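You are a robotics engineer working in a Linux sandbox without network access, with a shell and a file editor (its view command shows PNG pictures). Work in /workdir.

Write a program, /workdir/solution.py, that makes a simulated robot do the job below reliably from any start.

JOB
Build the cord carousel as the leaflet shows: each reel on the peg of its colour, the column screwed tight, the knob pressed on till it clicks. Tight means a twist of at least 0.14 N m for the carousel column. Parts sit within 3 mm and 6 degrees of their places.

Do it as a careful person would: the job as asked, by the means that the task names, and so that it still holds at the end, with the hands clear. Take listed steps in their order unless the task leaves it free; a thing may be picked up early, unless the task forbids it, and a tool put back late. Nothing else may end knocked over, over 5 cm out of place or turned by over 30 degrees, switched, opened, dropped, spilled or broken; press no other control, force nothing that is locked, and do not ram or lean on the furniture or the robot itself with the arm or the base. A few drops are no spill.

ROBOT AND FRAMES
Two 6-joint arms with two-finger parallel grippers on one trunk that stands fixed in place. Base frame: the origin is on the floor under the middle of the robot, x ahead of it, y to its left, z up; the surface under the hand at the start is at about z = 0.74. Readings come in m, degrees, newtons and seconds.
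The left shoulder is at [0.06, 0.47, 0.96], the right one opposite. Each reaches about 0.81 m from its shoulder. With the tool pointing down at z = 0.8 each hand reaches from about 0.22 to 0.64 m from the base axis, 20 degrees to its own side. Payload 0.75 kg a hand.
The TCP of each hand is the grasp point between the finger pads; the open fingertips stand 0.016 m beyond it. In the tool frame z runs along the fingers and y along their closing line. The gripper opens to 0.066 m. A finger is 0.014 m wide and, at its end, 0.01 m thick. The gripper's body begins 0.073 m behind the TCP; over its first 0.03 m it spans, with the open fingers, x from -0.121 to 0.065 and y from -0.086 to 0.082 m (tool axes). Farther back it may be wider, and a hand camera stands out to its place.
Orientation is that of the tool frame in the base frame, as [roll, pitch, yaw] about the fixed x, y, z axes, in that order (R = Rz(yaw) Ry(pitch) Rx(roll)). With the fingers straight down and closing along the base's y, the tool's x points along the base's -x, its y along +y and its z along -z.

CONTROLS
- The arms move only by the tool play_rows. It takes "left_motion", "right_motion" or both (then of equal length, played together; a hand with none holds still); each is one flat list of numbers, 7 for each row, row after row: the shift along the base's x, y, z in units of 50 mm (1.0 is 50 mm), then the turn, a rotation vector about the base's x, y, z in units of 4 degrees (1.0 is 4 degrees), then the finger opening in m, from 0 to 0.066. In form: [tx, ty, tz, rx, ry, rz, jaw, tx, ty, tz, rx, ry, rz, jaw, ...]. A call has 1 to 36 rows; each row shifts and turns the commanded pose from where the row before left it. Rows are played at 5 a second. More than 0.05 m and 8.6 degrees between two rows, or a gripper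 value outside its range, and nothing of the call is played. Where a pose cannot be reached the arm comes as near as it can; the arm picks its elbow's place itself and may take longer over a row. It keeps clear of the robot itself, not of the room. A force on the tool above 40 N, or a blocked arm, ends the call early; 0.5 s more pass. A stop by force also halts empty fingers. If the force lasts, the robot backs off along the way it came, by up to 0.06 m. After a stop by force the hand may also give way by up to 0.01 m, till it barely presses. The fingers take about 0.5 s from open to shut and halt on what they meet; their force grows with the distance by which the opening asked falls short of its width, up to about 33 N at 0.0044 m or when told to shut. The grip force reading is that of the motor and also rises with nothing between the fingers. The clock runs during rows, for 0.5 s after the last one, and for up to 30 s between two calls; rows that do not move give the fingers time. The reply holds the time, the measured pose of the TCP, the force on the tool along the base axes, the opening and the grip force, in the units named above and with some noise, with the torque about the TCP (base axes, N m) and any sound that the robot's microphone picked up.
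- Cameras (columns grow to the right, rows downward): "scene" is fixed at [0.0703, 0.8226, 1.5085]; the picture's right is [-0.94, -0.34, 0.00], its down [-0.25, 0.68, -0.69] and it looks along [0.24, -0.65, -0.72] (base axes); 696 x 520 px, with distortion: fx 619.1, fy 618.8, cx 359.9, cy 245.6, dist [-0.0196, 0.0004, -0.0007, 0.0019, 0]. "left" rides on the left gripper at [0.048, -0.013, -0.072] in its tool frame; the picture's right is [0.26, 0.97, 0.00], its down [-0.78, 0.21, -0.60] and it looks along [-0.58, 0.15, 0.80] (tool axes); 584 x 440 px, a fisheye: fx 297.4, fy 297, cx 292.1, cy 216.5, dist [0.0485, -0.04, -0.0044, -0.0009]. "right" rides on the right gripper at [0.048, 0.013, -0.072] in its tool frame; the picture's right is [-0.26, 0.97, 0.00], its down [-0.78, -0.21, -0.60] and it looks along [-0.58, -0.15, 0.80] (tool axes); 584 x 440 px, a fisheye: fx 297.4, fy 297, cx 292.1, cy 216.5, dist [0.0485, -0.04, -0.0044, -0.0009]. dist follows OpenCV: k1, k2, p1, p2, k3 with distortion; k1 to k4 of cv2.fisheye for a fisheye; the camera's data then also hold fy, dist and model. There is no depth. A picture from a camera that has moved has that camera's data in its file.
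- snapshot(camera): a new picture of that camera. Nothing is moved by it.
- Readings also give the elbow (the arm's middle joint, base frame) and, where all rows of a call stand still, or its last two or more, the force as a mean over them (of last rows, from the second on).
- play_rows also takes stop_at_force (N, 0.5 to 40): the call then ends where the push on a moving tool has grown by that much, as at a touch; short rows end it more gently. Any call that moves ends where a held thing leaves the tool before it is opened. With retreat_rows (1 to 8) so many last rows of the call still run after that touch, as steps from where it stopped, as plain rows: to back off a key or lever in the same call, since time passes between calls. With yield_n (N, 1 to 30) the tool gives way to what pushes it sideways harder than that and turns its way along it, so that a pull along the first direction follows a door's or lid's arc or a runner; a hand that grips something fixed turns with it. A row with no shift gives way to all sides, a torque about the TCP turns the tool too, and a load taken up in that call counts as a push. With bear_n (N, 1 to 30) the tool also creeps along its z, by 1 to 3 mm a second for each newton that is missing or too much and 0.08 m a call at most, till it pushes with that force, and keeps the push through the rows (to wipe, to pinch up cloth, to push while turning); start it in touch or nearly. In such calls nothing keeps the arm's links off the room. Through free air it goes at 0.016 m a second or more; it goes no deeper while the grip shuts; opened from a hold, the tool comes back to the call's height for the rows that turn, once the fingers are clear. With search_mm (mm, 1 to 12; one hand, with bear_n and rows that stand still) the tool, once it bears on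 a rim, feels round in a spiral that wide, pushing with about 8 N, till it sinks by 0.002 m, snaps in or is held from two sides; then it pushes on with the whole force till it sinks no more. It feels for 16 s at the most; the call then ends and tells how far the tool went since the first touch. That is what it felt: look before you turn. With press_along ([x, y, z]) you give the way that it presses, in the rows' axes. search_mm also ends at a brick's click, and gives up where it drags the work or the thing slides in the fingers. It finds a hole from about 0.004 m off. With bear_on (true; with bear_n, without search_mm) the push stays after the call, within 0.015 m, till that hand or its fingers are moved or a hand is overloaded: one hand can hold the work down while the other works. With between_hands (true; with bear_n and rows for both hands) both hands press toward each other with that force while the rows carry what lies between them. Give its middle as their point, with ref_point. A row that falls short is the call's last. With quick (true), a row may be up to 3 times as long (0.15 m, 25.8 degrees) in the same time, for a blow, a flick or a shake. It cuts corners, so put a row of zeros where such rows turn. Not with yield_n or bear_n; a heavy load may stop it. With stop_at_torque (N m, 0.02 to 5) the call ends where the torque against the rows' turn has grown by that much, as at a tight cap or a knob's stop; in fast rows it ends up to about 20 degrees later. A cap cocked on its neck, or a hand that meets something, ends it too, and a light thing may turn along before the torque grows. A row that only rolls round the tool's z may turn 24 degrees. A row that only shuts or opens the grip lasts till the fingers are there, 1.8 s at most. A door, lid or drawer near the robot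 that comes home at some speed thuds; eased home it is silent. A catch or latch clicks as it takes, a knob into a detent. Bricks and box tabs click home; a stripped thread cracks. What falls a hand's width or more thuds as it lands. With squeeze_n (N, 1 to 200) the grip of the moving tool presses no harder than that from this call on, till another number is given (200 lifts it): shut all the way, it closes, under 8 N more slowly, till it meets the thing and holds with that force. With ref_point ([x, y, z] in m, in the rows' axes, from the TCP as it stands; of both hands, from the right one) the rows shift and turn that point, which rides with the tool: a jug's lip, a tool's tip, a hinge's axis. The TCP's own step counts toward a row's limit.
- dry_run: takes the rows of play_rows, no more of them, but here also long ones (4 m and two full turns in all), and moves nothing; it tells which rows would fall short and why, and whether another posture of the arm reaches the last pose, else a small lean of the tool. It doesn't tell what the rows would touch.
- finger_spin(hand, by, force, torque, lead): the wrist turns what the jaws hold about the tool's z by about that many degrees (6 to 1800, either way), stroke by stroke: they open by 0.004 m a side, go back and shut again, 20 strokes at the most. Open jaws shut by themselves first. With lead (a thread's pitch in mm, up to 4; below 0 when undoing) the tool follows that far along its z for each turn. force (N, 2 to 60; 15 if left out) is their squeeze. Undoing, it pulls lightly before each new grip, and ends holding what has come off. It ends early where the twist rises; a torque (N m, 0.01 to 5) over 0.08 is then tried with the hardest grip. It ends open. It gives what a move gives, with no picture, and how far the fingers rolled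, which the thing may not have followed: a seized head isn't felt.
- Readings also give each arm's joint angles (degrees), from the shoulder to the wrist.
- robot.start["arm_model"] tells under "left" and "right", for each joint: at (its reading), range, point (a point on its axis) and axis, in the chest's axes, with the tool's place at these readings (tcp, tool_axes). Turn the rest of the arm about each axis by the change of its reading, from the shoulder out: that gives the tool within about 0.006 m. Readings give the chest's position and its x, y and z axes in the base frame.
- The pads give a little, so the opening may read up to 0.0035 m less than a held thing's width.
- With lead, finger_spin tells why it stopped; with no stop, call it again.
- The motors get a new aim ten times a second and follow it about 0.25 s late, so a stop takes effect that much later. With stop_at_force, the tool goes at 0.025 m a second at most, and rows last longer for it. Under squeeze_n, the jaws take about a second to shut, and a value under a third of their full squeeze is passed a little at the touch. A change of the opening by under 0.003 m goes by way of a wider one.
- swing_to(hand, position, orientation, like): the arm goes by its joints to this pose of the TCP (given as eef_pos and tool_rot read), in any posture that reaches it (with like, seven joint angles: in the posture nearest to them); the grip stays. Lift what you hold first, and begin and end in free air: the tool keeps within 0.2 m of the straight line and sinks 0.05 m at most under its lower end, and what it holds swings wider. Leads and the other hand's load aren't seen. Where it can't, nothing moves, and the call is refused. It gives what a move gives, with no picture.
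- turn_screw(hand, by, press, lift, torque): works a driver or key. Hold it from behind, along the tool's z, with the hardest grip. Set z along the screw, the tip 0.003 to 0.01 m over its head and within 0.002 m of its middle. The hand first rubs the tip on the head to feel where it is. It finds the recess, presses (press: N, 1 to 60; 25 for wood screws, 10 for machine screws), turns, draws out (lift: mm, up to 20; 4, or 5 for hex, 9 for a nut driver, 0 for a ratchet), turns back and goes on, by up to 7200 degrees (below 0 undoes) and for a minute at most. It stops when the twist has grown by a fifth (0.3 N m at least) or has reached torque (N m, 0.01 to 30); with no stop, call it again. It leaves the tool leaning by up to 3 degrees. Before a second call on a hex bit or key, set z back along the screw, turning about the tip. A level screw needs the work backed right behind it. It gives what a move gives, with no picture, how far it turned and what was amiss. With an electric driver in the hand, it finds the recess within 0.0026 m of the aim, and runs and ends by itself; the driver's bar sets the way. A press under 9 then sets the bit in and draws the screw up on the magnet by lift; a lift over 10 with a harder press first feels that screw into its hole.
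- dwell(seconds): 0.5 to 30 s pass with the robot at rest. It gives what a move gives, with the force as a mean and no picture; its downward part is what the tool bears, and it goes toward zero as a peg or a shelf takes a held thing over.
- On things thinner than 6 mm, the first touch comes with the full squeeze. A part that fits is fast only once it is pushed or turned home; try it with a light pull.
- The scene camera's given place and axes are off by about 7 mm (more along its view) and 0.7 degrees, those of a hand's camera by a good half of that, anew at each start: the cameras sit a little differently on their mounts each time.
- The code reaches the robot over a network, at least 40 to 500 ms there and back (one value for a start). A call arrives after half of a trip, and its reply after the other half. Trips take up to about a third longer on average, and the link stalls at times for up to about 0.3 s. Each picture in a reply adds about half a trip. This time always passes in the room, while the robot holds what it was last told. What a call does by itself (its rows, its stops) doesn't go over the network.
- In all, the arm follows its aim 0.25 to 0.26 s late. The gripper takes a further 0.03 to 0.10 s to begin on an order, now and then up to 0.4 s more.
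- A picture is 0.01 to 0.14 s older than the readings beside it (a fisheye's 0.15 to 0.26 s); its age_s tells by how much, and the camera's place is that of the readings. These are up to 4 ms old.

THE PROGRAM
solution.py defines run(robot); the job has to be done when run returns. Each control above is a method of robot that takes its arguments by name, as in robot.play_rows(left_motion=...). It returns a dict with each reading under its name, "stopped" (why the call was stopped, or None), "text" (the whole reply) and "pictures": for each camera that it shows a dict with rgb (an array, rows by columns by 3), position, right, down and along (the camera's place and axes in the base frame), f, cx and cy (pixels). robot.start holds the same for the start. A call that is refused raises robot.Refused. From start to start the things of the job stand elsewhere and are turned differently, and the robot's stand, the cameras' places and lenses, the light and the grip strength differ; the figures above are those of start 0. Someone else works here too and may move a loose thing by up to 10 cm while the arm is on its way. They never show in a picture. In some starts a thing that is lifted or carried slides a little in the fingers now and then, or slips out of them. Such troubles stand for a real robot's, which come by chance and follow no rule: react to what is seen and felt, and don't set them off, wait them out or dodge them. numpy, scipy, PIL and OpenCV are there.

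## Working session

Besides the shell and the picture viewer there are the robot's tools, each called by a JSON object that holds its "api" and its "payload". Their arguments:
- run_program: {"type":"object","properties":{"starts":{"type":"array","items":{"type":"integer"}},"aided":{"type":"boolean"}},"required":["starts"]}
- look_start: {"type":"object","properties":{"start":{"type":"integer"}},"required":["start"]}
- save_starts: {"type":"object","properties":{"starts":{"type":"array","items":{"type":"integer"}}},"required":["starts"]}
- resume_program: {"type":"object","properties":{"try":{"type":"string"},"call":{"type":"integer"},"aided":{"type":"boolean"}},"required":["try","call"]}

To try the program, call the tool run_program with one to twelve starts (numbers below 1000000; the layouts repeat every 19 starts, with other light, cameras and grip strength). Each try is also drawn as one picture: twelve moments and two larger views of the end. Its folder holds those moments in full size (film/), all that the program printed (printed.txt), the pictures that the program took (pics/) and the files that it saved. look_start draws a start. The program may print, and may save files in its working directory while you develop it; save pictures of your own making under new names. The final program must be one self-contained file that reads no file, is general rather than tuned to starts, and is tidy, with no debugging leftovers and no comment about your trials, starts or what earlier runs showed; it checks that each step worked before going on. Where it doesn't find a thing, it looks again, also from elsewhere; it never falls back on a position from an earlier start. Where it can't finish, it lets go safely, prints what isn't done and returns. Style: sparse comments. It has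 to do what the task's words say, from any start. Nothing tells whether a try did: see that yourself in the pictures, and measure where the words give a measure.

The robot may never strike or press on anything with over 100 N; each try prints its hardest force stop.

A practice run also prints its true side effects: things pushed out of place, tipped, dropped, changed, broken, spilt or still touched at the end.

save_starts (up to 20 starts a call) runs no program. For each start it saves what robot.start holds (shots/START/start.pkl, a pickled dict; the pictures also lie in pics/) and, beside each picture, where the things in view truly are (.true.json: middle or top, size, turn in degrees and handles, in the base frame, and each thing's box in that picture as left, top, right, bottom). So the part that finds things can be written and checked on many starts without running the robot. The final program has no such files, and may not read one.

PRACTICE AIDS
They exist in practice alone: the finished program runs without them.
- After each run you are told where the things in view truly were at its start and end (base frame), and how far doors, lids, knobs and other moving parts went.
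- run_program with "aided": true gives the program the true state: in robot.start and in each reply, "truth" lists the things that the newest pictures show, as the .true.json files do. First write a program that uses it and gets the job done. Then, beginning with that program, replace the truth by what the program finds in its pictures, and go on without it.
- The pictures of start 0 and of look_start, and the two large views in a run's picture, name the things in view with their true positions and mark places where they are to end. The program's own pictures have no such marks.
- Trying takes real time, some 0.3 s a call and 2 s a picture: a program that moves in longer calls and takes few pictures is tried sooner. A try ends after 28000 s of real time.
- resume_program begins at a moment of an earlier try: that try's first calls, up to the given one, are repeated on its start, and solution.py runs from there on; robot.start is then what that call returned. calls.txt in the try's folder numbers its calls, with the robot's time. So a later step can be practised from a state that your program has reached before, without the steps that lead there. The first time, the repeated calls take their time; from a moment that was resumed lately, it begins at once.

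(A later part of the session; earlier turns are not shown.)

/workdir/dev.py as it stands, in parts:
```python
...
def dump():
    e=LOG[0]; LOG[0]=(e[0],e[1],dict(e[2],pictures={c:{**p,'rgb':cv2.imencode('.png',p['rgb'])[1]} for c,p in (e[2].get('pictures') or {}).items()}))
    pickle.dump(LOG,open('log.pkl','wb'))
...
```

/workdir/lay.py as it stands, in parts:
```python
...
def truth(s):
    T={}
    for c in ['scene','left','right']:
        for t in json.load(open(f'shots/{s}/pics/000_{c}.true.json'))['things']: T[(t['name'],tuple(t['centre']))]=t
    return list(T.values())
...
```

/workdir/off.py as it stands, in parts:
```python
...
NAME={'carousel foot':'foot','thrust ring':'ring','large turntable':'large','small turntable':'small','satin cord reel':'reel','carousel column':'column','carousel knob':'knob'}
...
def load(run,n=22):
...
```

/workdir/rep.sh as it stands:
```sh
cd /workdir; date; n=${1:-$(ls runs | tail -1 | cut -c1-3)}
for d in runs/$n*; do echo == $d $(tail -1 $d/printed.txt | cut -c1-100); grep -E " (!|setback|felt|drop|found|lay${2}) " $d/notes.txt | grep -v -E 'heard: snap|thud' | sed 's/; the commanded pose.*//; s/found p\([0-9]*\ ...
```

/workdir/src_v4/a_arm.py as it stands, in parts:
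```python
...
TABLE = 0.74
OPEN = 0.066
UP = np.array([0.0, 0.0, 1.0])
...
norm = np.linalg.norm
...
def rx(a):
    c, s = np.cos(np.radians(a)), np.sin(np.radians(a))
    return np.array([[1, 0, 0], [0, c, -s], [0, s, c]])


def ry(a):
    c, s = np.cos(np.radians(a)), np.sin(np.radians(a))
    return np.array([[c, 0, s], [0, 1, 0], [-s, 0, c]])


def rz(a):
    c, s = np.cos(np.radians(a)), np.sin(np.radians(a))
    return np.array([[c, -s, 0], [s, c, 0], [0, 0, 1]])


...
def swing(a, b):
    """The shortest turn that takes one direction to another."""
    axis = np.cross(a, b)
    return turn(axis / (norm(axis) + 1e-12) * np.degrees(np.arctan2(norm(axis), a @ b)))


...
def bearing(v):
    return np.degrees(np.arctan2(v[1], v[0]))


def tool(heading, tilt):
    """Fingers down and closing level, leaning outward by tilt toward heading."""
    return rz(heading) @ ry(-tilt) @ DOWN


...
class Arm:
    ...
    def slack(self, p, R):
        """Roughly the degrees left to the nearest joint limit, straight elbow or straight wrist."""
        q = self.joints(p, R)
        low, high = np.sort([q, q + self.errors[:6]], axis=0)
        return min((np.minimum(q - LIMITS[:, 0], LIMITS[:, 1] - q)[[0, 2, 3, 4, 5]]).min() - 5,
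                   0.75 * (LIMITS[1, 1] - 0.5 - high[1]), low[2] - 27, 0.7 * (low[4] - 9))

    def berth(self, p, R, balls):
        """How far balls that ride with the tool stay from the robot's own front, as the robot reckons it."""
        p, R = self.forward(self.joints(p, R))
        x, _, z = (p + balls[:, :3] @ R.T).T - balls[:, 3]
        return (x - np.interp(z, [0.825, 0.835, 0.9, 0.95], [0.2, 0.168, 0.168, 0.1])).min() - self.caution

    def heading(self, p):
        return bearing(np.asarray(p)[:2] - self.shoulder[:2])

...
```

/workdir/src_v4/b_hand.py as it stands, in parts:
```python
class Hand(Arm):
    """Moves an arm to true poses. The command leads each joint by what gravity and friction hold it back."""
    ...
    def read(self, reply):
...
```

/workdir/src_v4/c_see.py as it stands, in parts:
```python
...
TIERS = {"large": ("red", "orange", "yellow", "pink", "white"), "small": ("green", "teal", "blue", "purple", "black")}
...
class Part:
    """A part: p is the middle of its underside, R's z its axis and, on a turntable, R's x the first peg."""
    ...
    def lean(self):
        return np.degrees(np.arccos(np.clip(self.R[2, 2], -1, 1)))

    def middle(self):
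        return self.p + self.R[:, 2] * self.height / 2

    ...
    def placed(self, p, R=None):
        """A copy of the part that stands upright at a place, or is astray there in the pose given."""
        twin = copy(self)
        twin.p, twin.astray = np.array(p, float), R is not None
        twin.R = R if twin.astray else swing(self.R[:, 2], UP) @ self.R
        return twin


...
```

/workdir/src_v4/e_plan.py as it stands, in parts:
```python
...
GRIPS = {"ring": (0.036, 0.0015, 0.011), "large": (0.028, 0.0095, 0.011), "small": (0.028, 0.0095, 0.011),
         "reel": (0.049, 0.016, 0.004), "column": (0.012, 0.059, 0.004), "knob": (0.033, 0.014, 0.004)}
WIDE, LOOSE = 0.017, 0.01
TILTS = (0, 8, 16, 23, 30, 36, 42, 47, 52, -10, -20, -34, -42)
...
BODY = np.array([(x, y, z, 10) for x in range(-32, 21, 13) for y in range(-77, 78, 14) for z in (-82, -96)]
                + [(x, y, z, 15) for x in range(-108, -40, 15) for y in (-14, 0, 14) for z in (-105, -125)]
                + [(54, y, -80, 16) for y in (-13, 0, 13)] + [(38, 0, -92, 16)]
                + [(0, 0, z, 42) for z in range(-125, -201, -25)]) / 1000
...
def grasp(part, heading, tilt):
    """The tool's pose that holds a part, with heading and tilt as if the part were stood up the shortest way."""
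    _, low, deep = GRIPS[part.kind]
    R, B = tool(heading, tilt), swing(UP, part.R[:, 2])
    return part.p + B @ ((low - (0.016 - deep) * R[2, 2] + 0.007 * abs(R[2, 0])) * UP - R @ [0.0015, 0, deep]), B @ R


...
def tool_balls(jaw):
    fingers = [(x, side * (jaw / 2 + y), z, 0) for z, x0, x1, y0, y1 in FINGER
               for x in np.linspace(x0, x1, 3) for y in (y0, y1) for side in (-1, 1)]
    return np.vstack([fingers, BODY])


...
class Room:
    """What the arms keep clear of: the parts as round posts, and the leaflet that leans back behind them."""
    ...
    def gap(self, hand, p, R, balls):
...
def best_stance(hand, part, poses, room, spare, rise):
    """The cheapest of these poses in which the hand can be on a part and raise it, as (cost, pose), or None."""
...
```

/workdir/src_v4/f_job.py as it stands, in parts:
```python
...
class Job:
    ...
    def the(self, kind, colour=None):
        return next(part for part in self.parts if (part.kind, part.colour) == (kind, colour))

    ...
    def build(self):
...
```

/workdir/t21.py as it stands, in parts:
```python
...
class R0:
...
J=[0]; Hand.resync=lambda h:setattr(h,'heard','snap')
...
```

```bash
cd /workdir; bash rep.sh 032 | cut -c1-150; grep -n -E "column" runs/032_start206/notes.txt | cut -c1-160 | head -40; grep -E "relay|plan" runs/032_start206/notes.txt | cut -c1-140
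```

```text
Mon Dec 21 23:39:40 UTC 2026
== runs/032_start206 done
362 738 ! play_rows stopped in row 4 (left hand): the torque grew by the amount asked
385 768 twists [ 0.  18.  23.1 20.  26.1 28.1 26.1 34.  24.  26.1 16.1 32.1 34.1 36.1 38.  43.2]
1:49 96 survey black:410,-352 blue:313,-312 white:323,417 pink:255,-423 orange:268,145 yellow:218,371 red:331,-154 teal:359,312 green:262,-141 purple:280,244 fo
120:225 443 relay column 0.1 [ 246. -430.  740.] [] right 0
121:228 466 sight p68 column [0.2 0.2 0. ] [0. 0. 0.] (0.71, 122.0)
122:230 468 sight p69 column [-0.1  0.   0. ] [0. 0. 0.] (0.59, 161.0)
125:233 472 inspect p70 column [ 1.3 -2.  -0.4] [0.5 0.3 0. ] (0.56, 0.52, 0.48, 0.25, 0.44, 0.48, 0.49, 0.34, 0.18)
126:235 480 inspect p71 column [-0.3  0.5  0.1] [-0.1  0.1 -0. ] (0.64, 0.61)
128:240 488 sight p72 column [-0.3 -0.5  0. ] [0. 0. 0.] (0.61, 128.0)
129:240 488 plan column (0.2, 'right', 0)
130:242 497 sight p73 column [-0.3  0.1  0. ] [0. 0. 0.] (0.61, 124.0)
131:244 500 sight p74 column [ 0.4 -0.1  0. ] [0. 0. 0.] (0.61, 162.0)
134:247 504 inspect p75 column [ 0.6 -0.7  0.1] [0.1 0.2 0. ] (0.62, 0.59)
135:249 513 inspect p76 column [ 0.3 -0.   0.2] [-0.1  0.1  0. ] (0.44, 0.4, 0.29, 0.16, 0.36, 0.28, 0.32, 0.11, 0.31)
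137:252 518 inspect p77 column [ 0.2  0.5 -0. ] [-0. -0.  0.] (0.4, 0.35, 0.29, 0.19, 0.27, 0.28, 0.16, 0.07, -0.1)
141:260 528 sight p78 column [ 0.4 -0.2  0. ] [0. 0. 0.] (0.59, 129.0)
49 96 plan ring (0.2, 'left', 0)
71 158 plan large turntable (0.1, 'left', 0)
94 206 plan red reel (0.1, 'right', 0)
118 250 plan orange reel (0.0, 'left', 0)
142 294 plan yellow reel (2.3, 'left', -20)
177 350 plan pink reel (0.2, 'right', 0)
200 392 plan white reel (2.1, 'left', 16)
225 443 relay column 0.1 [ 246. -430.  740.] [] right 0
240 488 plan column (0.2, 'right', 0)
388 772 plan small turntable (0.3, 'right', 8)
411 824 plan green reel (2.6, 'right', 16)
435 867 plan teal reel (0.0, 'left', 0)
458 909 plan blue reel (0.0, 'right', 0)
482 952 plan purple reel (2.3, 'left', 16)
507 1006 plan black reel (0.3, 'right', 8)
531 1053 plan knob (3.5, 'right', 23)
```

```bash
cd /workdir; cat src/e_plan.py | sed -n 1,30p | head -5; ls t*.py; for f in t12 t19 t20; do echo "== $f"; head -50 $f.py; done
```

```text
# ---------------------------------------------------------------- planning

# Width at the grip, lowest point of the fingers over the part's underside, grip point along the tool's z.
t10.py
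t11.py
t12.py
t13.py
t14.py
t15.py
t16.py
t17.py
t18.py
t19.py
t2.py
t20.py
t21.py
t4.py
t5.py
t6.py
t7.py
t8.py
t9.py
== t12
# offline dry run of the planner: parts are teleported, ways are only computed
from off import *
import off
from lay import truth
class R0:
    start={f'{s}_{k}':v for s,y in (('left',.5),('right',-.5)) for k,v in (('eef_pos',[.3,y,1.]),('tool_rot',[180,0,180]),('opening',.066))}
def note(w,*a):
    if w=='setback': O.append('SETBACK '+a[0])
    if w=='plan': O.append((a[0].split()[0][:3])+':'+(f'{a[1][1][0]}{a[1][2]}' if a[1] else '-')+(f'({a[1][0]})' if a[1] and a[1][0]>6 else ''))
    if w=='relay': O.append(f'[{a[0].split()[0][:3]} {a[1]:.0f} {a[4].side[0]}{a[5]}'+(f' B{len(a[3])}' if a[3] else '')+']')
    if w=='strokes': O.append(f'S:{a[0].side[0]}{a[1]}/{a[2]:.0f}')
off.note=note
def follow(h,poses,**k):
    h.p,h.R=poses[-1]; h.opening=max(h.jaw,GRIPS[h.held.kind][0] if h.held else 0)
    if h.held: h.held.p,h.held.R=h.p+h.R@h.hold[0],h.R@h.hold[1]
    return True
def grip(h,j,**k):
    h.jaw=h.opening=min(j,OPEN); h.heard='snap'
    if j==0:
        q=min([p for p in J[0].parts if not p.fitted],key=lambda p:norm((p.p-h.p)[:2])); h.opening=GRIPS[q.kind][0]-.0015
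J=[0]; Hand.resync=lambda h:setattr(h,'heard','snap')
Hand.follow=follow; Hand.grip=grip; Job.look=Job.inspect=lambda *a:None; Job.sight=Job.review=lambda *a:True
def screw(j):
    h,t,a,b=j.strokes(np.r_[j.top.p[:2],TABLE+.11]); note('strokes',h,t,a-b); return True
Job.screw=screw
for s in ([int(a) for a in sys.argv[2:]] or range(19))[int(sys.argv[1])::2]:
    rng=np.random.default_rng(s+int(os.environ.get('SEED',0))); J[0]=j=Job(R0); O=[]; t=time.time()
    for h in j.hands: h.reply={h.side+'_wrist_force':[0,0,0]}; h.errors[:6]=rng.normal(size=6)*[1,1,1.5,2,2,2]
    j.parts=P=[Part(NAME[t['name']],t['centre'][:2]+[TABLE],rz(t['yaw']-90)) for t in truth(s) if t['name'] in NAME]
    gap=lambda p,q:norm(p.p-q.p)-p.radius-q.radius
    G=min(gap(p,q) for p in P for q in P if p is not q); O.append(f'gap{G*1000:.0f}'); d=np.r_[rng.uniform(-.02,.02),rng.uniform(-.04,.04),0]
    for p in P: p.p=p.p+d; p.p[0]=max(p.p[0],.22)
    for _ in range(600):
        p=P[rng.integers(len(P))]; old=p.p; p.p=old+np.r_[rng.normal(size=2)*(.003 if p.kind=='foot' else .008),0]
        if not(.22<p.p[0] and p.p[0]+p.radius<.73 and p.p[0]<.655 and -.43<p.p[1]<.61 and all(gap(p,q)>G for q in P if q is not p)): p.p=old
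        p.R=rz(rng.uniform(0,360))
    for p,c in zip([p for p in P if p.kind=='reel'],rng.permutation(TIERS['large']+TIERS['small'])): p.colour=str(c)
    for p in P: p.pegs=list(TIERS.get(p.kind,()))
    j.top=j.the('foot'); j.top.fitted=True; j.wall=max(p.p[0]+p.radius for p in P)+.025
    j.ground=cv2.convexHull(np.float32([(p.p+p.radius*rz(a)[:,0])[:2] for p in P for a in range(0,360,20)]))
    try: j.build()
    except Trouble as e: O.append("TROUBLE "+str(e)+" "+" ".join(f.name for f in __import__("traceback").extract_tb(e.__traceback__)))
    print(s,round(time.time()-t),*O,flush=True)
    if 'TROUBLE' in O[-1]: pickle.dump([(p.kind,p.p,p.R,p.colour,list(p.pegs),set(p.loaded),p.fitted,list(p.axial)) for p in j.parts],open(f'bad_{s}_{os.environ.get("SEED",0)}.pkl','wb'))
== t19
# offline dry run of the planner: parts are teleported, ways are only computed
from off import *
import off
from lay import truth
class R0:
    start={f'{s}_{k}':v for s,y in (('left',.5),('right',-.5)) for k,v in (('eef_pos',[.3,y,1.]),('tool_rot',[180,0,180]),('opening',.066))}
def note(w,*a):
    if w=='setback': O.append('SETBACK '+a[0])
    if w=='plan': O.append((a[0].split()[0][:3])+':'+(f'{a[1][1][0]}{a[1][2]}' if a[1] else '-')+(f'({a[1][0]})' if a[1] and a[1][0]>6 else ''))
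    if w=='relay': O.append(f'[{a[0].split()[0][:3]} {a[1]:.0f} {a[4].side[0]}{a[5]}'+(f' B{len(a[3])}' if a[3] else '')+']')
    if w=='strokes': O.append(f'S:{a[0].side[0]}{a[1]}/{a[2]:.0f}')
off.note=note
def follow(h,poses,**k):
    h.p,h.R=poses[-1]; h.opening=max(h.jaw,GRIPS[h.held.kind][0] if h.held else 0)
    if h.held: h.held.p,h.held.R=h.p+h.R@h.hold[0],h.R@h.hold[1]
    return True
def grip(h,j,**k):
    h.jaw=h.opening=min(j,OPEN); h.heard='snap'
    if j==0:
        q=min([p for p in J[0].parts if not p.fitted],key=lambda p:norm((p.p-h.p)[:2])); h.opening=GRIPS[q.kind][0]-.0015
J=[0]; Hand.resync=lambda h:setattr(h,'heard','snap')
Hand.follow=follow; Hand.grip=grip; Job.look=Job.inspect=lambda *a:None; Job.sight=Job.review=lambda *a:True
def screw(j):
    h,t,a,b=j.strokes(np.r_[j.top.p[:2],TABLE+.11]); note('strokes',h,t,a-b); return True
Job.screw=screw
r0=off.route
def route2(hand,goal,room,balls,step):
    try: return r0(hand,goal,room,balls,step)
    except Setback:
        print(hand.side,hand.held,'from',hand.p,hand.joints(hand.p,hand.R),hand.slack(hand.p,hand.R),hand.berth(hand.p,hand.R,BODY),room.gap(hand,hand.p,hand.R,balls),'\nto',goal[0],hand.joints(*goal),hand.slack(*goal),hand.berth(*goal,BODY),room.gap(hand,*goal,balls))
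        pickle.dump((hand.side,hand.errors,hand.p,hand.R,bool(hand.held),goal,room.posts,room.wall,balls),open('rt.pkl','wb'))
        import traceback; print([f.name for f in traceback.extract_stack()]); raise SystemExit
off.route=route2
for s in ([int(a) for a in sys.argv[2:]] or range(19))[int(sys.argv[1])::2]:
    rng=np.random.default_rng(s+int(os.environ.get('SEED',0))); J[0]=j=Job(R0); O=[]; t=time.time()
    for h in j.hands: h.reply={h.side+'_wrist_force':[0,0,0]}; h.errors[:6]=rng.normal(size=6)*[1,1,1.5,2,2,2]
    j.parts=P=[Part(NAME[t['name']],t['centre'][:2]+[TABLE],rz(t['yaw']-90)) for t in truth(s) if t['name'] in NAME]
    for p,c in zip([p for p in P if p.kind=='reel'],TIERS['large']+TIERS['small']): p.colour=str(c)
    for p in P: p.pegs=list(TIERS.get(p.kind,()))
    j.top=j.the('foot'); j.top.fitted=True; j.wall=max(p.p[0]+p.radius for p in P)+.025
    j.ground=cv2.convexHull(np.float32([(p.p+p.radius*rz(a)[:,0])[:2] for p in P for a in range(0,360,20)]))
    try: j.build()
    except Trouble as e: O.append('TROUBLE '+str(e))
    print(s,round(time.time()-t),*O,flush=True)
== t20
from off import *
class R0:
    start={f'{s}_{k}':v for s,y in (('left',.5),('right',-.5)) for k,v in (('eef_pos',[.3,y,1.]),('tool_rot',[180,0,180]),('opening',.066))}
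for side in('left','right'):
    h=Hand(R0,side)
    for shift in(0,1,-1):
        p=np.array(PARK[side]); a=(p,tool(h.heading(p),0)); out=[]
        for *p,beyond,tilt in SURVEY[side]:
            p=p+shift*np.array([.015,.025,0]); b=p,tool(h.heading(p)+beyond+12*shift,tilt); P=h.path(a,b,.04,True); a=b
            out.append(f'{len(P)}/{min(h.slack(*x) for x in P):.0f}/{1000*min(h.berth(*x,BODY) for x in P):.0f}')
        print(side,shift,*out)
```

```bash
cd /workdir; cat rep.sh; for r in runs/0{1,2}*; do [ -f $r/notes.txt ] || continue; grep -A14 "slipped out" $r/notes.txt | grep -E "slipped|found" | awk -v r=$(basename $r) '{printf "%s %s\n", r, $0}' | sed -e 's/setback the//' -e 's/slipped out of the fingers/SLIP/' -e 's/\[0. 0. 0.\]//' | cut -c1-110; done | head -90; ls runs | wc -l
```

```text
cd /workdir; date; n=${1:-$(ls runs | tail -1 | cut -c1-3)}
for d in runs/$n*; do echo == $d $(tail -1 $d/printed.txt | cut -c1-100); grep -E " (!|setback|felt|drop|found|lay${2}) " $d/notes.txt | grep -v -E 'heard: snap|thud' | sed 's/; the commanded pose.*//; s/found p\([0-9]*\) \([a-z ]*\)\[\([^]]*\)\] \[[^]]*\]/found p\1 \2[\3]/; s/setback the //; s/ is not where it should be/ GONE/; s/ slipped out of the fingers/ SLIP/' | cut -c1-130; grep twists $d/notes.txt | tail -1; done
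018_start5 86 172  large turntable SLIP
018_start9 151 306  teal reel SLIP
019_start1 105 220  red reel SLIP
019_start1 117 261 found p43 red reel [ 82.7 -28.9  22.3]  89.11 True
019_start1 181 416  orange reel SLIP
019_start1 187 427 found p65 orange reel [-15.9  36.6  -0. ]  0.0 False
019_start1 220 486  yellow reel SLIP
019_start1 226 498 found p77 yellow reel [-27.2  35.9  -0. ]  0.0 False
019_start1 258 558  pink reel SLIP
019_start1 270 597 found p92 pink reel [-32.5  49.5  24.9]  90.85 True
019_start1 328 734  white reel SLIP
019_start1 334 744 found p114 white reel [-0.6 25.9 -0. ]  0.0 False
019_start1 366 813  column SLIP
019_start1 378 856 found p129 column [14.6  6.9 15.1]  59.99 True
019_start1 666 1435  knob SLIP
019_start1 678 1473 found p192 knob [-27.8 -50.8  10.6]  57.76 True
019_start12 98 193  red reel SLIP
019_start12 104 204 found p40 red reel [-19.8 -42.7 -40. ]  0.0 False
019_start12 231 420  column SLIP
019_start12 237 432 found p81 column [46.9 20.3 -0. ]  0.0 False
019_start12 415 753  green reel SLIP
019_start12 421 764 found p108 green reel [ -53.    17.5 -121. ]  0.0 False
019_start2 58 148  ring SLIP
019_start2 64 160 found p28 ring [ 22.1  41.7 -12.7]  0.0 False
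019_start2 96 234  large turntable SLIP
019_start2 108 289 found p44 large turntable [-29.4  -8.5  40.2]  24.92 True
019_start2 224 556  pink reel SLIP
019_start2 236 598 found p82 pink reel [-84.1  19.   23.2]  87.46 True
019_start4 98 199  red reel SLIP
019_start4 208 527  yellow reel SLIP
019_start4 214 537 found p84 yellow reel [-15.   37.4  -0. ]  0.0 False
019_start4 289 668  column SLIP
019_start4 295 678 found p108 column [14.4 25.6 -0. ]  0.0 False
019_start4 464 1020  green reel SLIP
019_start4 470 1032 found p134 green reel [-51.1  55.1  -0. ]  0.0 False
019_start4 501 1087  teal reel SLIP
019_start4 507 1097 found p146 teal reel [60.4 -7.3 -0. ]  0.0 False
019_start4 539 1154  blue reel SLIP
019_start4 545 1167 found p158 blue reel [ 16.4 -64.2  -0. ]  0.0 False
019_start4 620 1299  knob SLIP
019_start4 624 1306 found p181 knob [34.6 23.  -0. ]  0.0 False
020_start102 353 694  small turntable SLIP
020_start102 359 707 found p88 small turntable [-0.9 -0.2 -0. ]  0.0 False
020_start105 220 423  column SLIP
020_start105 232 473 found p73 column [11.6  0.8 13.2]  84.75 True
021_start2 67 162  ring SLIP
021_start2 79 195 found p33 ring [ -0.7   0.4 -31.5]  0.21 True
021_start3 389 694  small turntable SLIP
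021_start3 401 747 found p95 small turntable [  1.    1.3 -36.8]  0.74 True
021_start5 67 138  ring SLIP
021_start5 79 167 found p33 ring [ -0.2   0.3 -31.7]  1.76 True
021_start5 249 445  column SLIP
021_start5 255 455 found p83 column [-5.2 21.4 -0. ]  0.0 False
021_start5 414 736  small turntable SLIP
021_start5 426 788 found p108 small turntable [ -0.1   1.5 -35.4]  0.17 True
022_start113 84 188  large turntable SLIP
022_start113 90 199 found p34 large turntable [-1.2  0.8 -0. ]  0.0 False
022_start113 100 221 found p39 large turntable [55.2 36.2 -0. ]  0.0 False
025_start131 100 257  large turntable SLIP
025_start131 106 268 found p41 large turntable [-0.8  0.  -0. ]  0.0 False
025_start134 410 802  green reel SLIP
025_start134 422 836 found p101 green reel [ 33.1 -78.6  22.2]  88.81 True
029_start147 390 715  small turntable SLIP
029_start147 397 737 found p99 small turntable [ 0.5  0.2 -0. ]  0.0 False
029_start149 58 133  ring SLIP
029_start149 64 142 found p28 ring [-6.4 45.8 -0. ]  0.0 False
029_start152 84 170  ring SLIP
029_start152 96 198 found p41 ring [-56.4 -67.1 -45.9]  28.79 True
029_start152 478 874  small turntable SLIP
029_start152 484 886 found p133 small turntable [ 0.6 -0.7 -0. ]  0.0 False
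131
```

```bash
cd /workdir; for f in t13 t14 t15 t16 t17 t18; do echo "== $f"; grep -v -E "^(from|import|class R0|    start=|def note|    if w==|off.note|def follow|    h.p,h.R=|    if h.held|    return True|def grip|    h.jaw=|    if j==0|        q=min|J=\[0\]|Hand.follow|def screw|    h,t,a,b|Job.screw)" $f.py | cut -c1-220 | head -22; done
```

```text
== t13
src=''.join(open(f).read() for f in sorted(glob.glob('/workdir/src/*.py'))); exec(src)
np.set_printoptions(precision=1,suppress=True,linewidth=200)
last=[None]
tiles=[]
for run in sorted(sum([glob.glob(f'runs/{a}*/log.pkl') for a in sys.argv[2:]],[])):
    L=pickle.load(open(run,'rb')); robot=R0(); robot.start=L[0][2]; job=Job(robot); pics=[]; merits={}
    for l in open(run[:-7]+'notes.txt'):
        w=l.split()
        if w[2]=='inspect': merits[int(w[3][1:])]=max(map(float,l[l.rindex('(')+1:l.rindex(')')].split(',')))
    for e in L:
        if e[0]=='snapshot': pics.append((e,reply))
        elif e[0] not in('fit','state'): reply=e[2]
        if e[0]=='fit' and e[1]['what']=='inspect' and merits[e[1]['pic']]<float(sys.argv[1]):
            S=e[1]; job.parts=[]
            for kind,p,R,colour,pegs,loaded,fitted,axial in S['parts']:
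                q=Part(kind,p,R,colour); q.pegs,q.loaded,q.fitted,q.axial=pegs,loaded,fitted,axial; job.parts.append(q)
            snap,rep=pics[S['pic']-1]; side=snap[1]['camera']; hand=job.hands[side=='right']
            hand.held=None; hand.errors=S['errors'][side=='right']; hand.read(rep)
            pic=dict(snap[2]['pictures'][side]); pic['rgb']=cv2.imdecode(pic['rgb'],1); view=View(hand,pic)
            part=job.parts[S['index']]; old=part.p,part.R; part.p,part.R=S['was']; hand.take(part)
            t=time.time(); job.inspect(view,hand); t=time.time()-t
            d=hand.R.T@(part.p-old[0])*1000; r=hand.R.T@turn_of(part.R@old[1].T)
== t14
src=''.join(open(f).read() for f in sorted(glob.glob('/workdir/src/*.py'))); exec(src)
np.set_printoptions(precision=1,suppress=True,linewidth=200)
rows=[]
for run in sorted(sum([glob.glob(f'runs/{a}*/log.pkl') for a in sys.argv[1:]],[])):
    L=pickle.load(open(run,'rb')); robot=R0(); robot.start=L[0][2]; job=Job(robot); pics=[]; over=set()
    ls=[l.split() for l in open(run[:-7]+'notes.txt')]
    for a,b in zip(ls,ls[1:]):
        if a[2]=='inspect' and b[2]=='over': over.add(int(a[3][1:]))
    for e in L:
        if e[0]=='snapshot': pics.append((e,reply))
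        elif e[0] not in('fit','state'): reply=e[2]
        if e[0]=='fit' and e[1]['what']=='inspect' and e[1]['pic'] in over:
            S=e[1]; job.parts=[]
            for kind,p,R,colour,pegs,loaded,fitted,axial in S['parts']:
                q=Part(kind,p,R,colour); q.pegs,q.loaded,q.fitted,q.axial=pegs,loaded,fitted,axial; job.parts.append(q)
            job.top=job.parts[S['top']]; job.wall=S['wall']
            snap,rep=pics[S['pic']-1]; side=snap[1]['camera']; hand=job.hands[side=='right']
            hand.held=None; hand.errors=S['errors'][side=='right']; hand.read(rep)
            part=job.parts[S['index']]; hand.take(part); at,depth=job.seat(part)
            poses=[hand.carrying(at+z*UP,hand.R) for z in(0,depth+0.01)]
            room=Room(job.others(part),job.wall,at[2]+GRIPS[part.kind][1]-0.0005)
            rows.append((min(hand.slack(*p) for p in poses),1000*min(room.gap(hand,*p,tool_balls(GRIPS[part.kind][0])) for p in poses),1000*min(hand.berth(*p,BODY) for p in poses),run[5:-8],S['pic'],str(part)))
== t15
S=pickle.load(open(sys.argv[1],'rb'))
for kind,p,R,colour,pegs,loaded,fitted,axial in S: print(kind,colour,p*1000,fitted,loaded,axial)
== t16
# offline dry run of the planner: parts are teleported, ways are only computed
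plain=off.route
def route(hand,goal,room,balls,step):
    try: return plain(hand,goal,room,balls,step)
    except Setback:
        for p,R in ((hand.p,hand.R),goal): print(p,hand.joints(p,R),hand.slack(p,R),hand.berth(p,R,BODY),room.gap(hand,p,R,balls),[round(hand.slack(p+z*UP,R),1) for z in (.02,.04,.06,.08,.1,.12)])
        print([(str(p),p.p) for p in J[0].parts]); raise Trouble("x")
off.route=route
for s in ([int(a) for a in sys.argv[2:]] or range(19))[int(sys.argv[1])::2]:
    rng=np.random.default_rng(s+int(os.environ.get('SEED',0))); J[0]=j=Job(R0); O=[]; t=time.time()
    for h in j.hands: h.reply={h.side+'_wrist_force':[0,0,0]}; h.errors[:6]=rng.normal(size=6)*[1,1,1.5,2,2,2]
    j.parts=P=[Part(NAME[t['name']],t['centre'][:2]+[TABLE],rz(t['yaw']-90)) for t in truth(s) if t['name'] in NAME]
    gap=lambda p,q:norm(p.p-q.p)-p.radius-q.radius
    G=min(gap(p,q) for p in P for q in P if p is not q); O.append(f'gap{G*1000:.0f}'); d=np.r_[rng.uniform(-.02,.02),rng.uniform(-.04,.04),0]
    for p in P: p.p=p.p+d; p.p[0]=max(p.p[0],.22)
    for _ in range(600):
        p=P[rng.integers(len(P))]; old=p.p; p.p=old+np.r_[rng.normal(size=2)*(.003 if p.kind=='foot' else .008),0]
        if not(.22<p.p[0] and p.p[0]+p.radius<.73 and p.p[0]<.655 and -.43<p.p[1]<.61 and all(gap(p,q)>G for q in P if q is not p)): p.p=old
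        p.R=rz(rng.uniform(0,360))
    for p,c in zip([p for p in P if p.kind=='reel'],rng.permutation(TIERS['large']+TIERS['small'])): p.colour=str(c)
    for p in P: p.pegs=list(TIERS.get(p.kind,()))
    j.top=j.the('foot'); j.top.fitted=True; j.wall=max(p.p[0]+p.radius for p in P)+.025
== t17
for run in sorted(glob.glob('runs/02[258]*/log.pkl')+glob.glob('runs/01[89]*/log.pkl')+glob.glob('runs/016*/log.pkl')):
    for e in pickle.load(open(run,'rb')):
        if e[0]=='fit' and e[1]['what']=='found':
            S=e[1]; P=S['parts']; k=S['index']; p=P[k][1]; d=p-S['was'][0]
            if abs(p[2]-TABLE)<.002 and norm(d)>.03:
                r=lambda q:SHAPE[q[0]][:,0].max()
                gaps=sorted((norm((q[1]-p)[:2])-r(q)-r(P[k]),q[0]) for i,q in enumerate(P) if i!=k)
                print(run[5:-8],P[k][0],(p[:2]*1000).round(),round(norm(d)*1000),'gap',round(gaps[0][0]*1000),gaps[0][1],'hull',round(1000*cv2.pointPolygonTest(S['ground'],tuple(p[:2]),True)),'shoulder',round(1000*min(no
== t18
# offline dry run of the planner: parts are teleported, ways are only computed
fit=Job.fit; seen=set(); N=[0,0]
def takeable(j,part,scene):
    room=Room(scene,j.wall,part.p[2]+GRIPS[part.kind][1]-.0005,part)
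    return any(best_stance(h,part,[grasp(part,a,t) for a in h.heading(part.p)+np.arange(-180,180,12)],room,WIDE,.05) for t in TILTS for h in j.hands)
def fit2(j,part):
    if (s,str(part)) not in seen:
        seen.add((s,str(part))); p0=part.p; n=0
        for _ in range(200):
            part.p=p0+rz(rng.uniform(0,360))[:,0]*rng.uniform(.05,.1)
            if part.p[0]-part.radius<.19 or part.p[0]+part.radius>j.wall or any(norm((part.p-q.p)[:2])-part.radius-q.radius<.008 for q in j.others(part)): continue
            N[0]+=1
            if not takeable(j,part,j.parts) and not takeable(j,part,[q for q in j.parts if q.fitted or q is part]):
                N[1]+=1; print('BAD',s,part,(part.p[:2]*1000).round(),'rel',((part.p-j.top.p)[:2]*1000).round(),'far',round(1000*min(norm((part.p-h.shoulder)[:2]) for h in j.hands)),flush=True)
            n+=1
            if n==20: break
        part.p=p0
    return fit(j,part)
Job.fit=fit2
for s in ([int(a) for a in sys.argv[2:]] or range(19))[int(sys.argv[1])::2]:
    rng=np.random.default_rng(s+int(os.environ.get('SEED',0))); J[0]=j=Job(R0); O=[]; t=time.time()
    for h in j.hands: h.reply={h.side+'_wrist_force':[0,0,0]}; h.errors[:6]=rng.normal(size=6)*[1,1,1.5,2,2,2]
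```

```bash
cd /workdir; cat > t22.py <<'E'
# offline: where would dropped parts land, and can a hand get at them
exec(open('t21.py').read().split("for s in ([int")[0])
from copy import deepcopy
PATH=[]; CASES=[]
f0=Hand.follow
def follow2(h,poses,**k):
    if h.held: PATH.extend(p+R@h.hold[0] for p,R in poses)
    return f0(h,poses,**k)
Hand.follow=follow2
lg=Job.let_go
def let_go(j,hand,level):
    part=hand.held; P=np.array(PATH); PATH.clear()
    if part.kind not in TIERS:
        others=[q for q in j.parts if q is not part]
        for _ in range(6):
            for _ in range(50):
                at=P[int(len(P)*rng.uniform()**1.5)]
                lying=part.kind!='ring' and rng.uniform()<.6
                m=np.r_[at[:2]+rng.normal(size=2)*(.035 if lying else .015),TABLE]
                R=rz(rng.uniform(0,360))@ry(90 if part.kind=='reel' else 85 if part.kind=='column' else 80) if lying else np.eye(3)
                mid=m+UP*(part.radius if lying else part.height/2)
                ends=[mid+t*R[:,2]*part.height/2 for t in(-1,0,1)]
                if m[0]>.2 and all(norm((e-q.p)[:2])>q.radius+part.radius*.8 for q in others for e in ends): break
            else: continue
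            CASES.append(dict(s=s,parts=deepcopy([q for q in others]),part=part.placed(mid-R[:,2]*part.height/2,R if lying else None),wall=j.wall,ground=j.ground,errors=[h.errors.copy() for h in j.hands],top=others.index(j.top),steps=list(j.steps)))
    return lg(j,hand,level)
Job.let_go=let_go
for s in range(19)[int(sys.argv[1])::2]:
    rng=np.random.default_rng(s); J[0]=j=Job(R0); O=[]; t=time.time()
    for h in j.hands: h.reply={h.side+'_wrist_force':[0,0,0]}; h.errors[:6]=rng.normal(size=6)*[1,1,1.5,2,2,2]
    j.parts=P=[Part(NAME[t['name']],t['centre'][:2]+[TABLE],rz(t['yaw']-90)) for t in truth(s) if t['name'] in NAME]
    for p,c in zip([p for p in P if p.kind=='reel'],TIERS['large']+TIERS['small']): p.colour=str(c)
    for p in P: p.pegs=list(TIERS.get(p.kind,()))
    j.top=j.the('foot'); j.top.fitted=True; j.wall=max(p.p[0]+p.radius for p in P)+.025
    j.ground=cv2.convexHull(np.float32([(p.p+p.radius*rz(a)[:,0])[:2] for p in P for a in range(0,360,20)]))
    j.build(); print(s,len(CASES),flush=True)
for c in CASES:
    c['parts']=[vars(q) for q in c['parts']]; c['part']=vars(c['part'])
pickle.dump(CASES,open(f'cases{sys.argv[1]}.pkl','wb'))
E
export OMP_NUM_THREADS=1; (python t22.py 0 > m1.txt 2>&1 &) ; timeout 570 python t22.py 1 > m2.txt 2>&1; cat m1.txt m2.txt
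```

```text
0 96
2 180
4 264
6 354
1 90
3 174
5 264
7 342
```

```bash
cd /workdir; export OMP_NUM_THREADS=1; python t22.py 1 > m2.txt 2>&1; cat m1.txt m2.txt
```

```text
Still running in the background as job /tmp/bash_jobs.1000/3df62caa5e09 (pid 2411).
```

```bash
cd /workdir; tail -n2 m1.txt m2.txt; cat > t23.py <<'E'
# offline: which dropped parts can no hand get at, with only the fitted parts in the way
exec(open('t21.py').read().split("for s in ([int")[0])
def mk(d):
    q=Part(d['kind'],d['p']); q.__dict__.update(d); return q
def job_of(c):
    J[0]=j=Job(R0)
    for h,e in zip(j.hands,c['errors']): h.errors=e; h.reply={h.side+'_wrist_force':[0,0,0]}
    j.parts=[mk(d) for d in c['parts']]; j.top=j.parts[c['top']]; part=mk(c['part']); j.parts.append(part)
    j.wall,j.ground,j.steps=c['wall'],c['ground'],list(c['steps']); return j,part
def takeable(j,part,scene):
    room=Room(scene,j.wall,TABLE if part.lean()>3 else part.p[2]+GRIPS[part.kind][1]-.0005,part)
    if any(best_stance(h,part,[grasp(part,a,t) for a in h.heading(part.p)+np.arange(-180,180,12)],room,WIDE,.05) for t in TILTS for h in j.hands): return 1
    if part.lean()>45:
        lying=part.R[:,2]
        grips = [grasp(part, heading, tilt) for heading in range(0, 360, 12) for tilt in (-90, -75, -60, 60, 75, 90)]
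        if part.kind == "reel":
            turns = [tool(bearing(lying) + side, tilt) for side in (-90, 90) for tilt in range(-30, 46, 15)]
            turns = [swing(R[:, 1], lying * np.sign(R[:, 1] @ lying)) @ R for R in turns]
            grips += [(part.middle() - 0.019 * R[:, 2], R) for R in turns]
        now=Room(scene,j.wall)
        if any(best_stance(h,part,grips,now,WIDE,.05) for h in j.hands): return 2
    return 0
if __name__=='__main__':
    C=pickle.load(open(f'cases{sys.argv[1]}.pkl','rb')); bad=[]
    for i,c in enumerate(C):
        j,part=job_of(c); ok=takeable(j,part,[q for q in j.parts if q.fitted or q is part])
        if not ok:
            bad.append(c); print(i,c['s'],part,part.astray,(part.middle()[:2]*1000).round(),'rel',((part.middle()-j.top.p)[:2]*1000).round(),round(bearing(part.R[:,2])),j.top.kind,len(j.top.loaded),flush=True)
    print(len(bad),'of',len(C)); pickle.dump(bad,open(f'bad{sys.argv[1]}.pkl','wb'))
E
export OMP_NUM_THREADS=1; python t23.py 0 > m1.txt 2>&1 & python t23.py 1 > m2.txt 2>&1; wait; tail -n1 m1.txt m2.txt; cat m1.txt | head -70
```

```text
==> m1.txt <==
16 774
18 870

==> m2.txt <==
15 684
17 780
==> m1.txt <==
49 of 870

==> m2.txt <==
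36 of 780
7 0 red reel True [216.  -8.] rel [-170. -126.] -151 large 0
46 0 green reel True [229.  -3.] rel [-157. -121.] 153 large 5
91 0 knob True [500.  94.] rel [114. -24.] 104 small 5
92 0 knob True [509. 172.] rel [123.  54.] -147 small 5
95 0 knob True [571.  81.] rel [185. -37.] 155 small 5
123 2 pink reel True [ 203. -134.] rel [ -96. -103.] 54 large 3
130 2 white reel True [415.  23.] rel [116.  54.] -99 large 4
176 2 knob True [225.  78.] rel [-74. 109.] -115 small 5
179 2 knob True [236.  81.] rel [-63. 112.] 55 small 5
218 4 column True [214.  26.] rel [-148.   -8.] -27 large 5
223 4 column True [208. 405.] rel [-154.  371.] 164 large 5
251 4 purple reel True [247. 116.] rel [-115.   82.] 56 small 3
254 4 black reel True [204. -16.] rel [-158.  -50.] 121 small 4
262 4 knob True [615.  37.] rel [253.   3.] -143 small 5
309 6 column True [258. 254.] rel [-152.  204.] -148 large 5
396 8 column True [650. -22.] rel [290. -74.] 119 large 5
403 8 green reel True [291. -77.] rel [ -69. -129.] 66 small 0
424 8 purple reel True [240. 244.] rel [-120.  192.] -162 small 3
432 8 knob True [266. -20.] rel [-94. -72.] 104 small 5
433 8 knob True [514.  57.] rel [154.   5.] -69 small 5
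434 8 knob True [539.  47.] rel [179.  -5.] -110 small 5
436 8 knob True [586.  22.] rel [226. -30.] 37 small 5
476 10 column True [494. 100.] rel [134.  50.] -118 large 5
484 10 green reel True [533.  90.] rel [173.  40.] -89 small 0
503 10 purple reel True [215. 275.] rel [-145.  225.] 154 small 3
514 10 knob True [256. -20.] rel [-104.  -70.] -87 small 5
539 12 yellow reel True [214. 536.] rel [-182.  400.] 172 large 2
562 12 column True [592. 122.] rel [196. -14.] -91 large 5
597 12 knob True [544. 181.] rel [148.  45.] -87 small 5
673 14 purple reel True [422. 288.] rel [-38. 138.] -126 small 3
691 14 knob True [572. 236.] rel [112.  86.] -137 small 5
693 14 knob True [529. 249.] rel [69. 99.] 156 small 5
732 16 column True [232. -25.] rel [-141.  -21.] -103 large 5
733 16 column True [211. -66.] rel [-162.  -62.] -63 large 5
742 16 green reel True [ 277. -159.] rel [ -96. -155.] 83 small 0
751 16 blue reel True [200.  61.] rel [-173.   65.] 56 small 2
769 16 knob True [515. -49.] rel [142. -45.] -115 small 5
772 16 knob True [575. -75.] rel [202. -71.] -22 small 5
786 18 orange reel True [238. 212.] rel [-131.  122.] -176 large 1
809 18 white reel False [219. 128.] rel [-150.   38.] -26 large 4
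811 18 blue reel True [239. 242.] rel [-130.  152.] -162 large 5
813 18 blue reel False [214.  96.] rel [-155.    6.] -10 large 5
833 18 green reel True [263.  -9.] rel [-106.  -99.] 68 small 0
836 18 teal reel False [233. 114.] rel [-136.   24.] 0 small 1
837 18 teal reel True [232.  43.] rel [-137.  -47.] 38 small 1
839 18 teal reel True [228. 104.] rel [-141.   14.] 25 small 1
843 18 blue reel True [259. 215.] rel [-110.  125.] -157 small 2
853 18 black reel True [222.   3.] rel [-147.  -87.] -152 small 4
866 18 knob True [631. 188.] rel [262.  98.] 9 small 5
49 of 870
```

```bash
cd /workdir; cat > t24.py <<'E'
__name__='x'; exec(open('t23.py').read())
C=pickle.load(open(f'bad{sys.argv[1]}.pkl','rb'))
def across(part,z,tilts,yaw=0):
    out=[]; B=swing(UP,part.R[:,2]); at=part.p+z*part.R[:,2]
    for h in range(0,360,10):
        for t in tilts:
            R=rz(yaw)@B@tool(h,t)
            if R[2,2]<-.5: out.append((at-R@[0.0015,0,0.004],R))
    return out
def ok(j,part,grips,width=None,spare=WIDE,rise=.05):
    scene=[q for q in j.parts if q.fitted]
    w=GRIPS[part.kind][0]; spare+=(width or w)-w
    r=[best_stance(h,part,grips,Room(scene,j.wall),min(spare,OPEN-w),rise) for h in j.hands]
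    return min([x[0] for x in r if x],default=None)
T=[s*t for s in(-1,1) for t in range(45,136,15)]
from collections import Counter; N=Counter()
for c in C:
    j,part=job_of(c); res={}
    z=GRIPS[part.kind][1]+.007
    if part.lean()>45:
        res['tilts']=ok(j,part,across(part,z,T))
        if part.kind=='column': res['body']=ok(j,part,across(part,.012,T)+across(part,.03,T),.028)
        else:
            lying=part.R[:,2]; turns=[tool(bearing(lying)+side,t) for side in(-90,90) for t in range(-50,55,10)]
            res['ends']=ok(j,part,[(part.middle()-(part.radius-.005)*R[:,2],R) for R in turns],part.height)
        res['yaw20']=ok(j,part,across(part,z,T,20)+across(part,z,T,-20),None,.03)
        res['yaw35']=ok(j,part,across(part,z,T,35)+across(part,z,T,-35),None,.04)
    # fingertip touch with shut jaws anywhere round it
    best=None; room=Room([q for q in j.parts if q.fitted],j.wall); balls=tool_balls(0); n=0
    for a in range(0,360,45):
        tip=np.r_[part.middle()[:2],TABLE+.008]+(part.radius+.012)*rz(a)[:,0]; found=False
        for h in j.hands:
            for b,t,l in product(range(-120,121,30),(0,20,40,-20,-40),(0,25,-25,45,-45)):
                R=tool(h.heading(tip)+b,t)@rx(l); p=tip-.016*R[:,2]
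                if R[2,2]<-.5 and h.berth(p,R,BODY)>0 and h.slack(p,R)>0 and room.gap(h,p,R,balls)>.003: found=True; break
            if found: break
        n+=found
    got=[k for k,v in res.items() if v is not None]
    for k in got: N[k]+=1
    N['any']+=bool(got); N['anyplain']+=bool(set(got)&{'tilts','body','ends'}); N['push']+=n>0
    print(c['s'],part,part.astray,(part.middle()[:2]*1000).round(),'rel',((part.middle()-j.top.p)[:2]*1000).round(),round(bearing(part.R[:,2])),j.top.kind,len(j.top.loaded),got,'push',n,flush=True)
print(len(C),N)
E
export OMP_NUM_THREADS=1; python t24.py 0 > m1.txt 2>&1 & python t24.py 1 > m2.txt 2>&1; wait; cat m1.txt m2.txt | cut -c1-130
```

```text
0 red reel True [216.  -8.] rel [-170. -126.] -151 large 0 ['tilts', 'yaw20', 'yaw35'] push 8
0 green reel True [229.  -3.] rel [-157. -121.] 153 large 5 ['tilts', 'yaw20', 'yaw35'] push 8
0 knob True [500.  94.] rel [114. -24.] 104 small 5 [] push 5
0 knob True [509. 172.] rel [123.  54.] -147 small 5 ['tilts', 'yaw20', 'yaw35'] push 8
0 knob True [571.  81.] rel [185. -37.] 155 small 5 ['yaw20', 'yaw35'] push 8
2 pink reel True [ 203. -134.] rel [ -96. -103.] 54 large 3 [] push 4
2 white reel True [415.  23.] rel [116.  54.] -99 large 4 ['yaw20', 'yaw35'] push 6
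2 knob True [225.  78.] rel [-74. 109.] -115 small 5 [] push 4
2 knob True [236.  81.] rel [-63. 112.] 55 small 5 [] push 4
4 column True [214.  26.] rel [-148.   -8.] -27 large 5 ['tilts', 'yaw20', 'yaw35'] push 1
4 column True [208. 405.] rel [-154.  371.] 164 large 5 ['tilts', 'body', 'yaw20', 'yaw35'] push 8
4 purple reel True [247. 116.] rel [-115.   82.] 56 small 3 ['yaw35'] push 5
4 black reel True [204. -16.] rel [-158.  -50.] 121 small 4 [] push 0
4 knob True [615.  37.] rel [253.   3.] -143 small 5 [] push 5
6 column True [258. 254.] rel [-152.  204.] -148 large 5 ['tilts', 'body', 'yaw20', 'yaw35'] push 8
8 column True [650. -22.] rel [290. -74.] 119 large 5 [] push 3
8 green reel True [291. -77.] rel [ -69. -129.] 66 small 0 ['tilts', 'yaw20', 'yaw35'] push 8
8 purple reel True [240. 244.] rel [-120.  192.] -162 small 3 ['tilts', 'yaw20', 'yaw35'] push 8
8 knob True [266. -20.] rel [-94. -72.] 104 small 5 [] push 3
8 knob True [514.  57.] rel [154.   5.] -69 small 5 ['yaw20', 'yaw35'] push 8
8 knob True [539.  47.] rel [179.  -5.] -110 small 5 ['tilts', 'yaw20', 'yaw35'] push 8
8 knob True [586.  22.] rel [226. -30.] 37 small 5 ['ends', 'yaw20', 'yaw35'] push 8
10 column True [494. 100.] rel [134.  50.] -118 large 5 ['tilts', 'body', 'yaw20', 'yaw35'] push 8
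10 green reel True [533.  90.] rel [173.  40.] -89 small 0 ['tilts', 'yaw20', 'yaw35'] push 8
10 purple reel True [215. 275.] rel [-145.  225.] 154 small 3 ['tilts', 'yaw20', 'yaw35'] push 8
10 knob True [256. -20.] rel [-104.  -70.] -87 small 5 [] push 4
12 yellow reel True [214. 536.] rel [-182.  400.] 172 large 2 ['tilts', 'yaw20', 'yaw35'] push 8
12 column True [592. 122.] rel [196. -14.] -91 large 5 ['tilts', 'body', 'yaw20', 'yaw35'] push 8
12 knob True [544. 181.] rel [148.  45.] -87 small 5 ['tilts', 'yaw20', 'yaw35'] push 8
14 purple reel True [422. 288.] rel [-38. 138.] -126 small 3 ['tilts', 'ends', 'yaw20', 'yaw35'] push 8
14 knob True [572. 236.] rel [112.  86.] -137 small 5 ['tilts', 'yaw20', 'yaw35'] push 8
14 knob True [529. 249.] rel [69. 99.] 156 small 5 ['ends'] push 6
16 column True [232. -25.] rel [-141.  -21.] -103 large 5 ['yaw35'] push 1
16 column True [211. -66.] rel [-162.  -62.] -63 large 5 [] push 4
16 green reel True [ 277. -159.] rel [ -96. -155.] 83 small 0 ['tilts', 'yaw20', 'yaw35'] push 8
16 blue reel True [200.  61.] rel [-173.   65.] 56 small 2 [] push 1
16 knob True [515. -49.] rel [142. -45.] -115 small 5 ['yaw20', 'yaw35'] push 8
16 knob True [575. -75.] rel [202. -71.] -22 small 5 ['tilts', 'ends', 'yaw20', 'yaw35'] push 8
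18 orange reel True [238. 212.] rel [-131.  122.] -176 large 1 ['tilts', 'yaw20', 'yaw35'] push 8
18 white reel False [219. 128.] rel [-150.   38.] -26 large 4 [] push 3
18 blue reel True [239. 242.] rel [-130.  152.] -162 large 5 ['tilts', 'yaw20', 'yaw35'] push 8
18 blue reel False [214.  96.] rel [-155.    6.] -10 large 5 [] push 4
18 green reel True [263.  -9.] rel [-106.  -99.] 68 small 0 ['tilts', 'yaw20', 'yaw35'] push 7
18 teal reel False [233. 114.] rel [-136.   24.] 0 small 1 [] push 0
18 teal reel True [232.  43.] rel [-137.  -47.] 38 small 1 [] push 0
18 teal reel True [228. 104.] rel [-141.   14.] 25 small 1 [] push 0
18 blue reel True [259. 215.] rel [-110.  125.] -157 small 2 ['tilts', 'yaw20', 'yaw35'] push 8
18 black reel True [222.   3.] rel [-147.  -87.] -152 small 4 ['yaw35'] push 4
18 knob True [631. 188.] rel [262.  98.] 9 small 5 [] push 5
49 Counter({'push': 45, 'any': 32, 'yaw35': 31, 'yaw20': 28, 'anyplain': 25, 'tilts': 23, 'body': 4, 'ends': 4})
1 column True [609. -15.] rel [185. -97.] -5 large 5 ['tilts', 'body', 'yaw20', 'yaw35'] push 7
1 column True [639.  15.] rel [215. -67.] 98 large 5 [] push 4
1 knob True [300.  12.] rel [-124.  -70.] 107 small 5 ['tilts', 'yaw20', 'yaw35'] push 8
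1 knob True [568.  84.] rel [144.   2.] -47 small 5 [] push 4
1 knob True [665. 190.] rel [241. 108.] -89 small 5 ['ends'] push 7
3 knob True [651.  99.] rel [228. -96.] 88 small 5 [] push 5
3 knob True [668.  68.] rel [ 245. -127.] 47 small 5 [] push 0
3 knob True [689. 161.] rel [266. -34.] -47 small 5 ['yaw35'] push 6
5 column True [244. 310.] rel [-166.  210.] 153 large 5 ['tilts', 'body', 'yaw20', 'yaw35'] push 8
5 column True [266. 247.] rel [-144.  147.] 165 large 5 ['tilts', 'body', 'yaw20', 'yaw35'] push 8
5 column True [403. 213.] rel [ -7. 113.] -4 large 5 [] push 5
5 purple reel True [273. 175.] rel [-137.   75.] -88 small 3 ['tilts', 'yaw20', 'yaw35'] push 5
5 knob True [667. 122.] rel [257.  22.] 77 small 5 ['ends'] push 8
7 black reel True [247. 100.] rel [-162.  -58.] 113 small 4 ['yaw20', 'yaw35'] push 4
7 knob True [696. 169.] rel [287.  11.] 2 small 5 [] push 0
7 knob True [625. 121.] rel [216. -37.] -156 small 5 ['tilts', 'ends', 'yaw20', 'yaw35'] push 8
7 knob True [690.  91.] rel [281. -67.] 97 small 5 [] push 0
7 knob True [641.  81.] rel [232. -77.] 39 small 5 [] push 4
7 knob True [631.  73.] rel [222. -85.] 62 small 5 ['ends'] push 5
9 knob True [642.  99.] rel [182.  49.] -64 foot 0 ['tilts', 'yaw20', 'yaw35'] push 8
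9 knob True [621. 120.] rel [161.  70.] -85 foot 0 ['tilts', 'ends', 'yaw20', 'yaw35'] push 8
9 column True [623. -93.] rel [ 163. -143.] 50 large 5 ['tilts', 'body', 'yaw20', 'yaw35'] push 8
11 orange reel True [636.  98.] rel [284. -60.] -31 large 1 ['tilts', 'yaw20', 'yaw35'] push 8
11 orange reel True [632.  92.] rel [280. -66.] -33 large 1 ['tilts', 'yaw20', 'yaw35'] push 8
11 column True [539. 106.] rel [187. -52.] -9 large 5 ['tilts', 'body', 'yaw20', 'yaw35'] push 8
11 black reel True [203. -94.] rel [-149. -252.] 147 small 4 ['tilts', 'yaw20', 'yaw35'] push 8
11 black reel True [466. 128.] rel [114. -30.] 77 small 4 [] push 6
13 teal reel True [268. 103.] rel [-110.  128.] -126 small 1 ['tilts', 'yaw20', 'yaw35'] push 8
13 teal reel True [256. 105.] rel [-122.  130.] 123 small 1 ['tilts', 'yaw20', 'yaw35'] push 8
15 column True [548. 242.] rel [138.  92.] -66 large 5 ['tilts', 'body', 'yaw20', 'yaw35'] push 8
15 black reel True [268. 142.] rel [-142.   -8.] -121 small 4 [] push 0
15 black reel True [250.  90.] rel [-160.  -60.] 66 small 4 ['yaw20'] push 5
15 knob True [634.  26.] rel [ 224. -124.] 142 small 5 [] push 2
15 knob True [618.  64.] rel [208. -86.] -113 small 5 ['ends'] push 6
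15 knob True [566.  75.] rel [156. -75.] -134 small 5 [] push 6
15 knob True [557. 138.] rel [147. -12.] -130 small 5 ['tilts'] push 5
36 Counter({'push': 32, 'any': 24, 'anyplain': 21, 'yaw20': 18, 'yaw35': 18, 'tilts': 17, 'body': 6, 'ends': 6})
```

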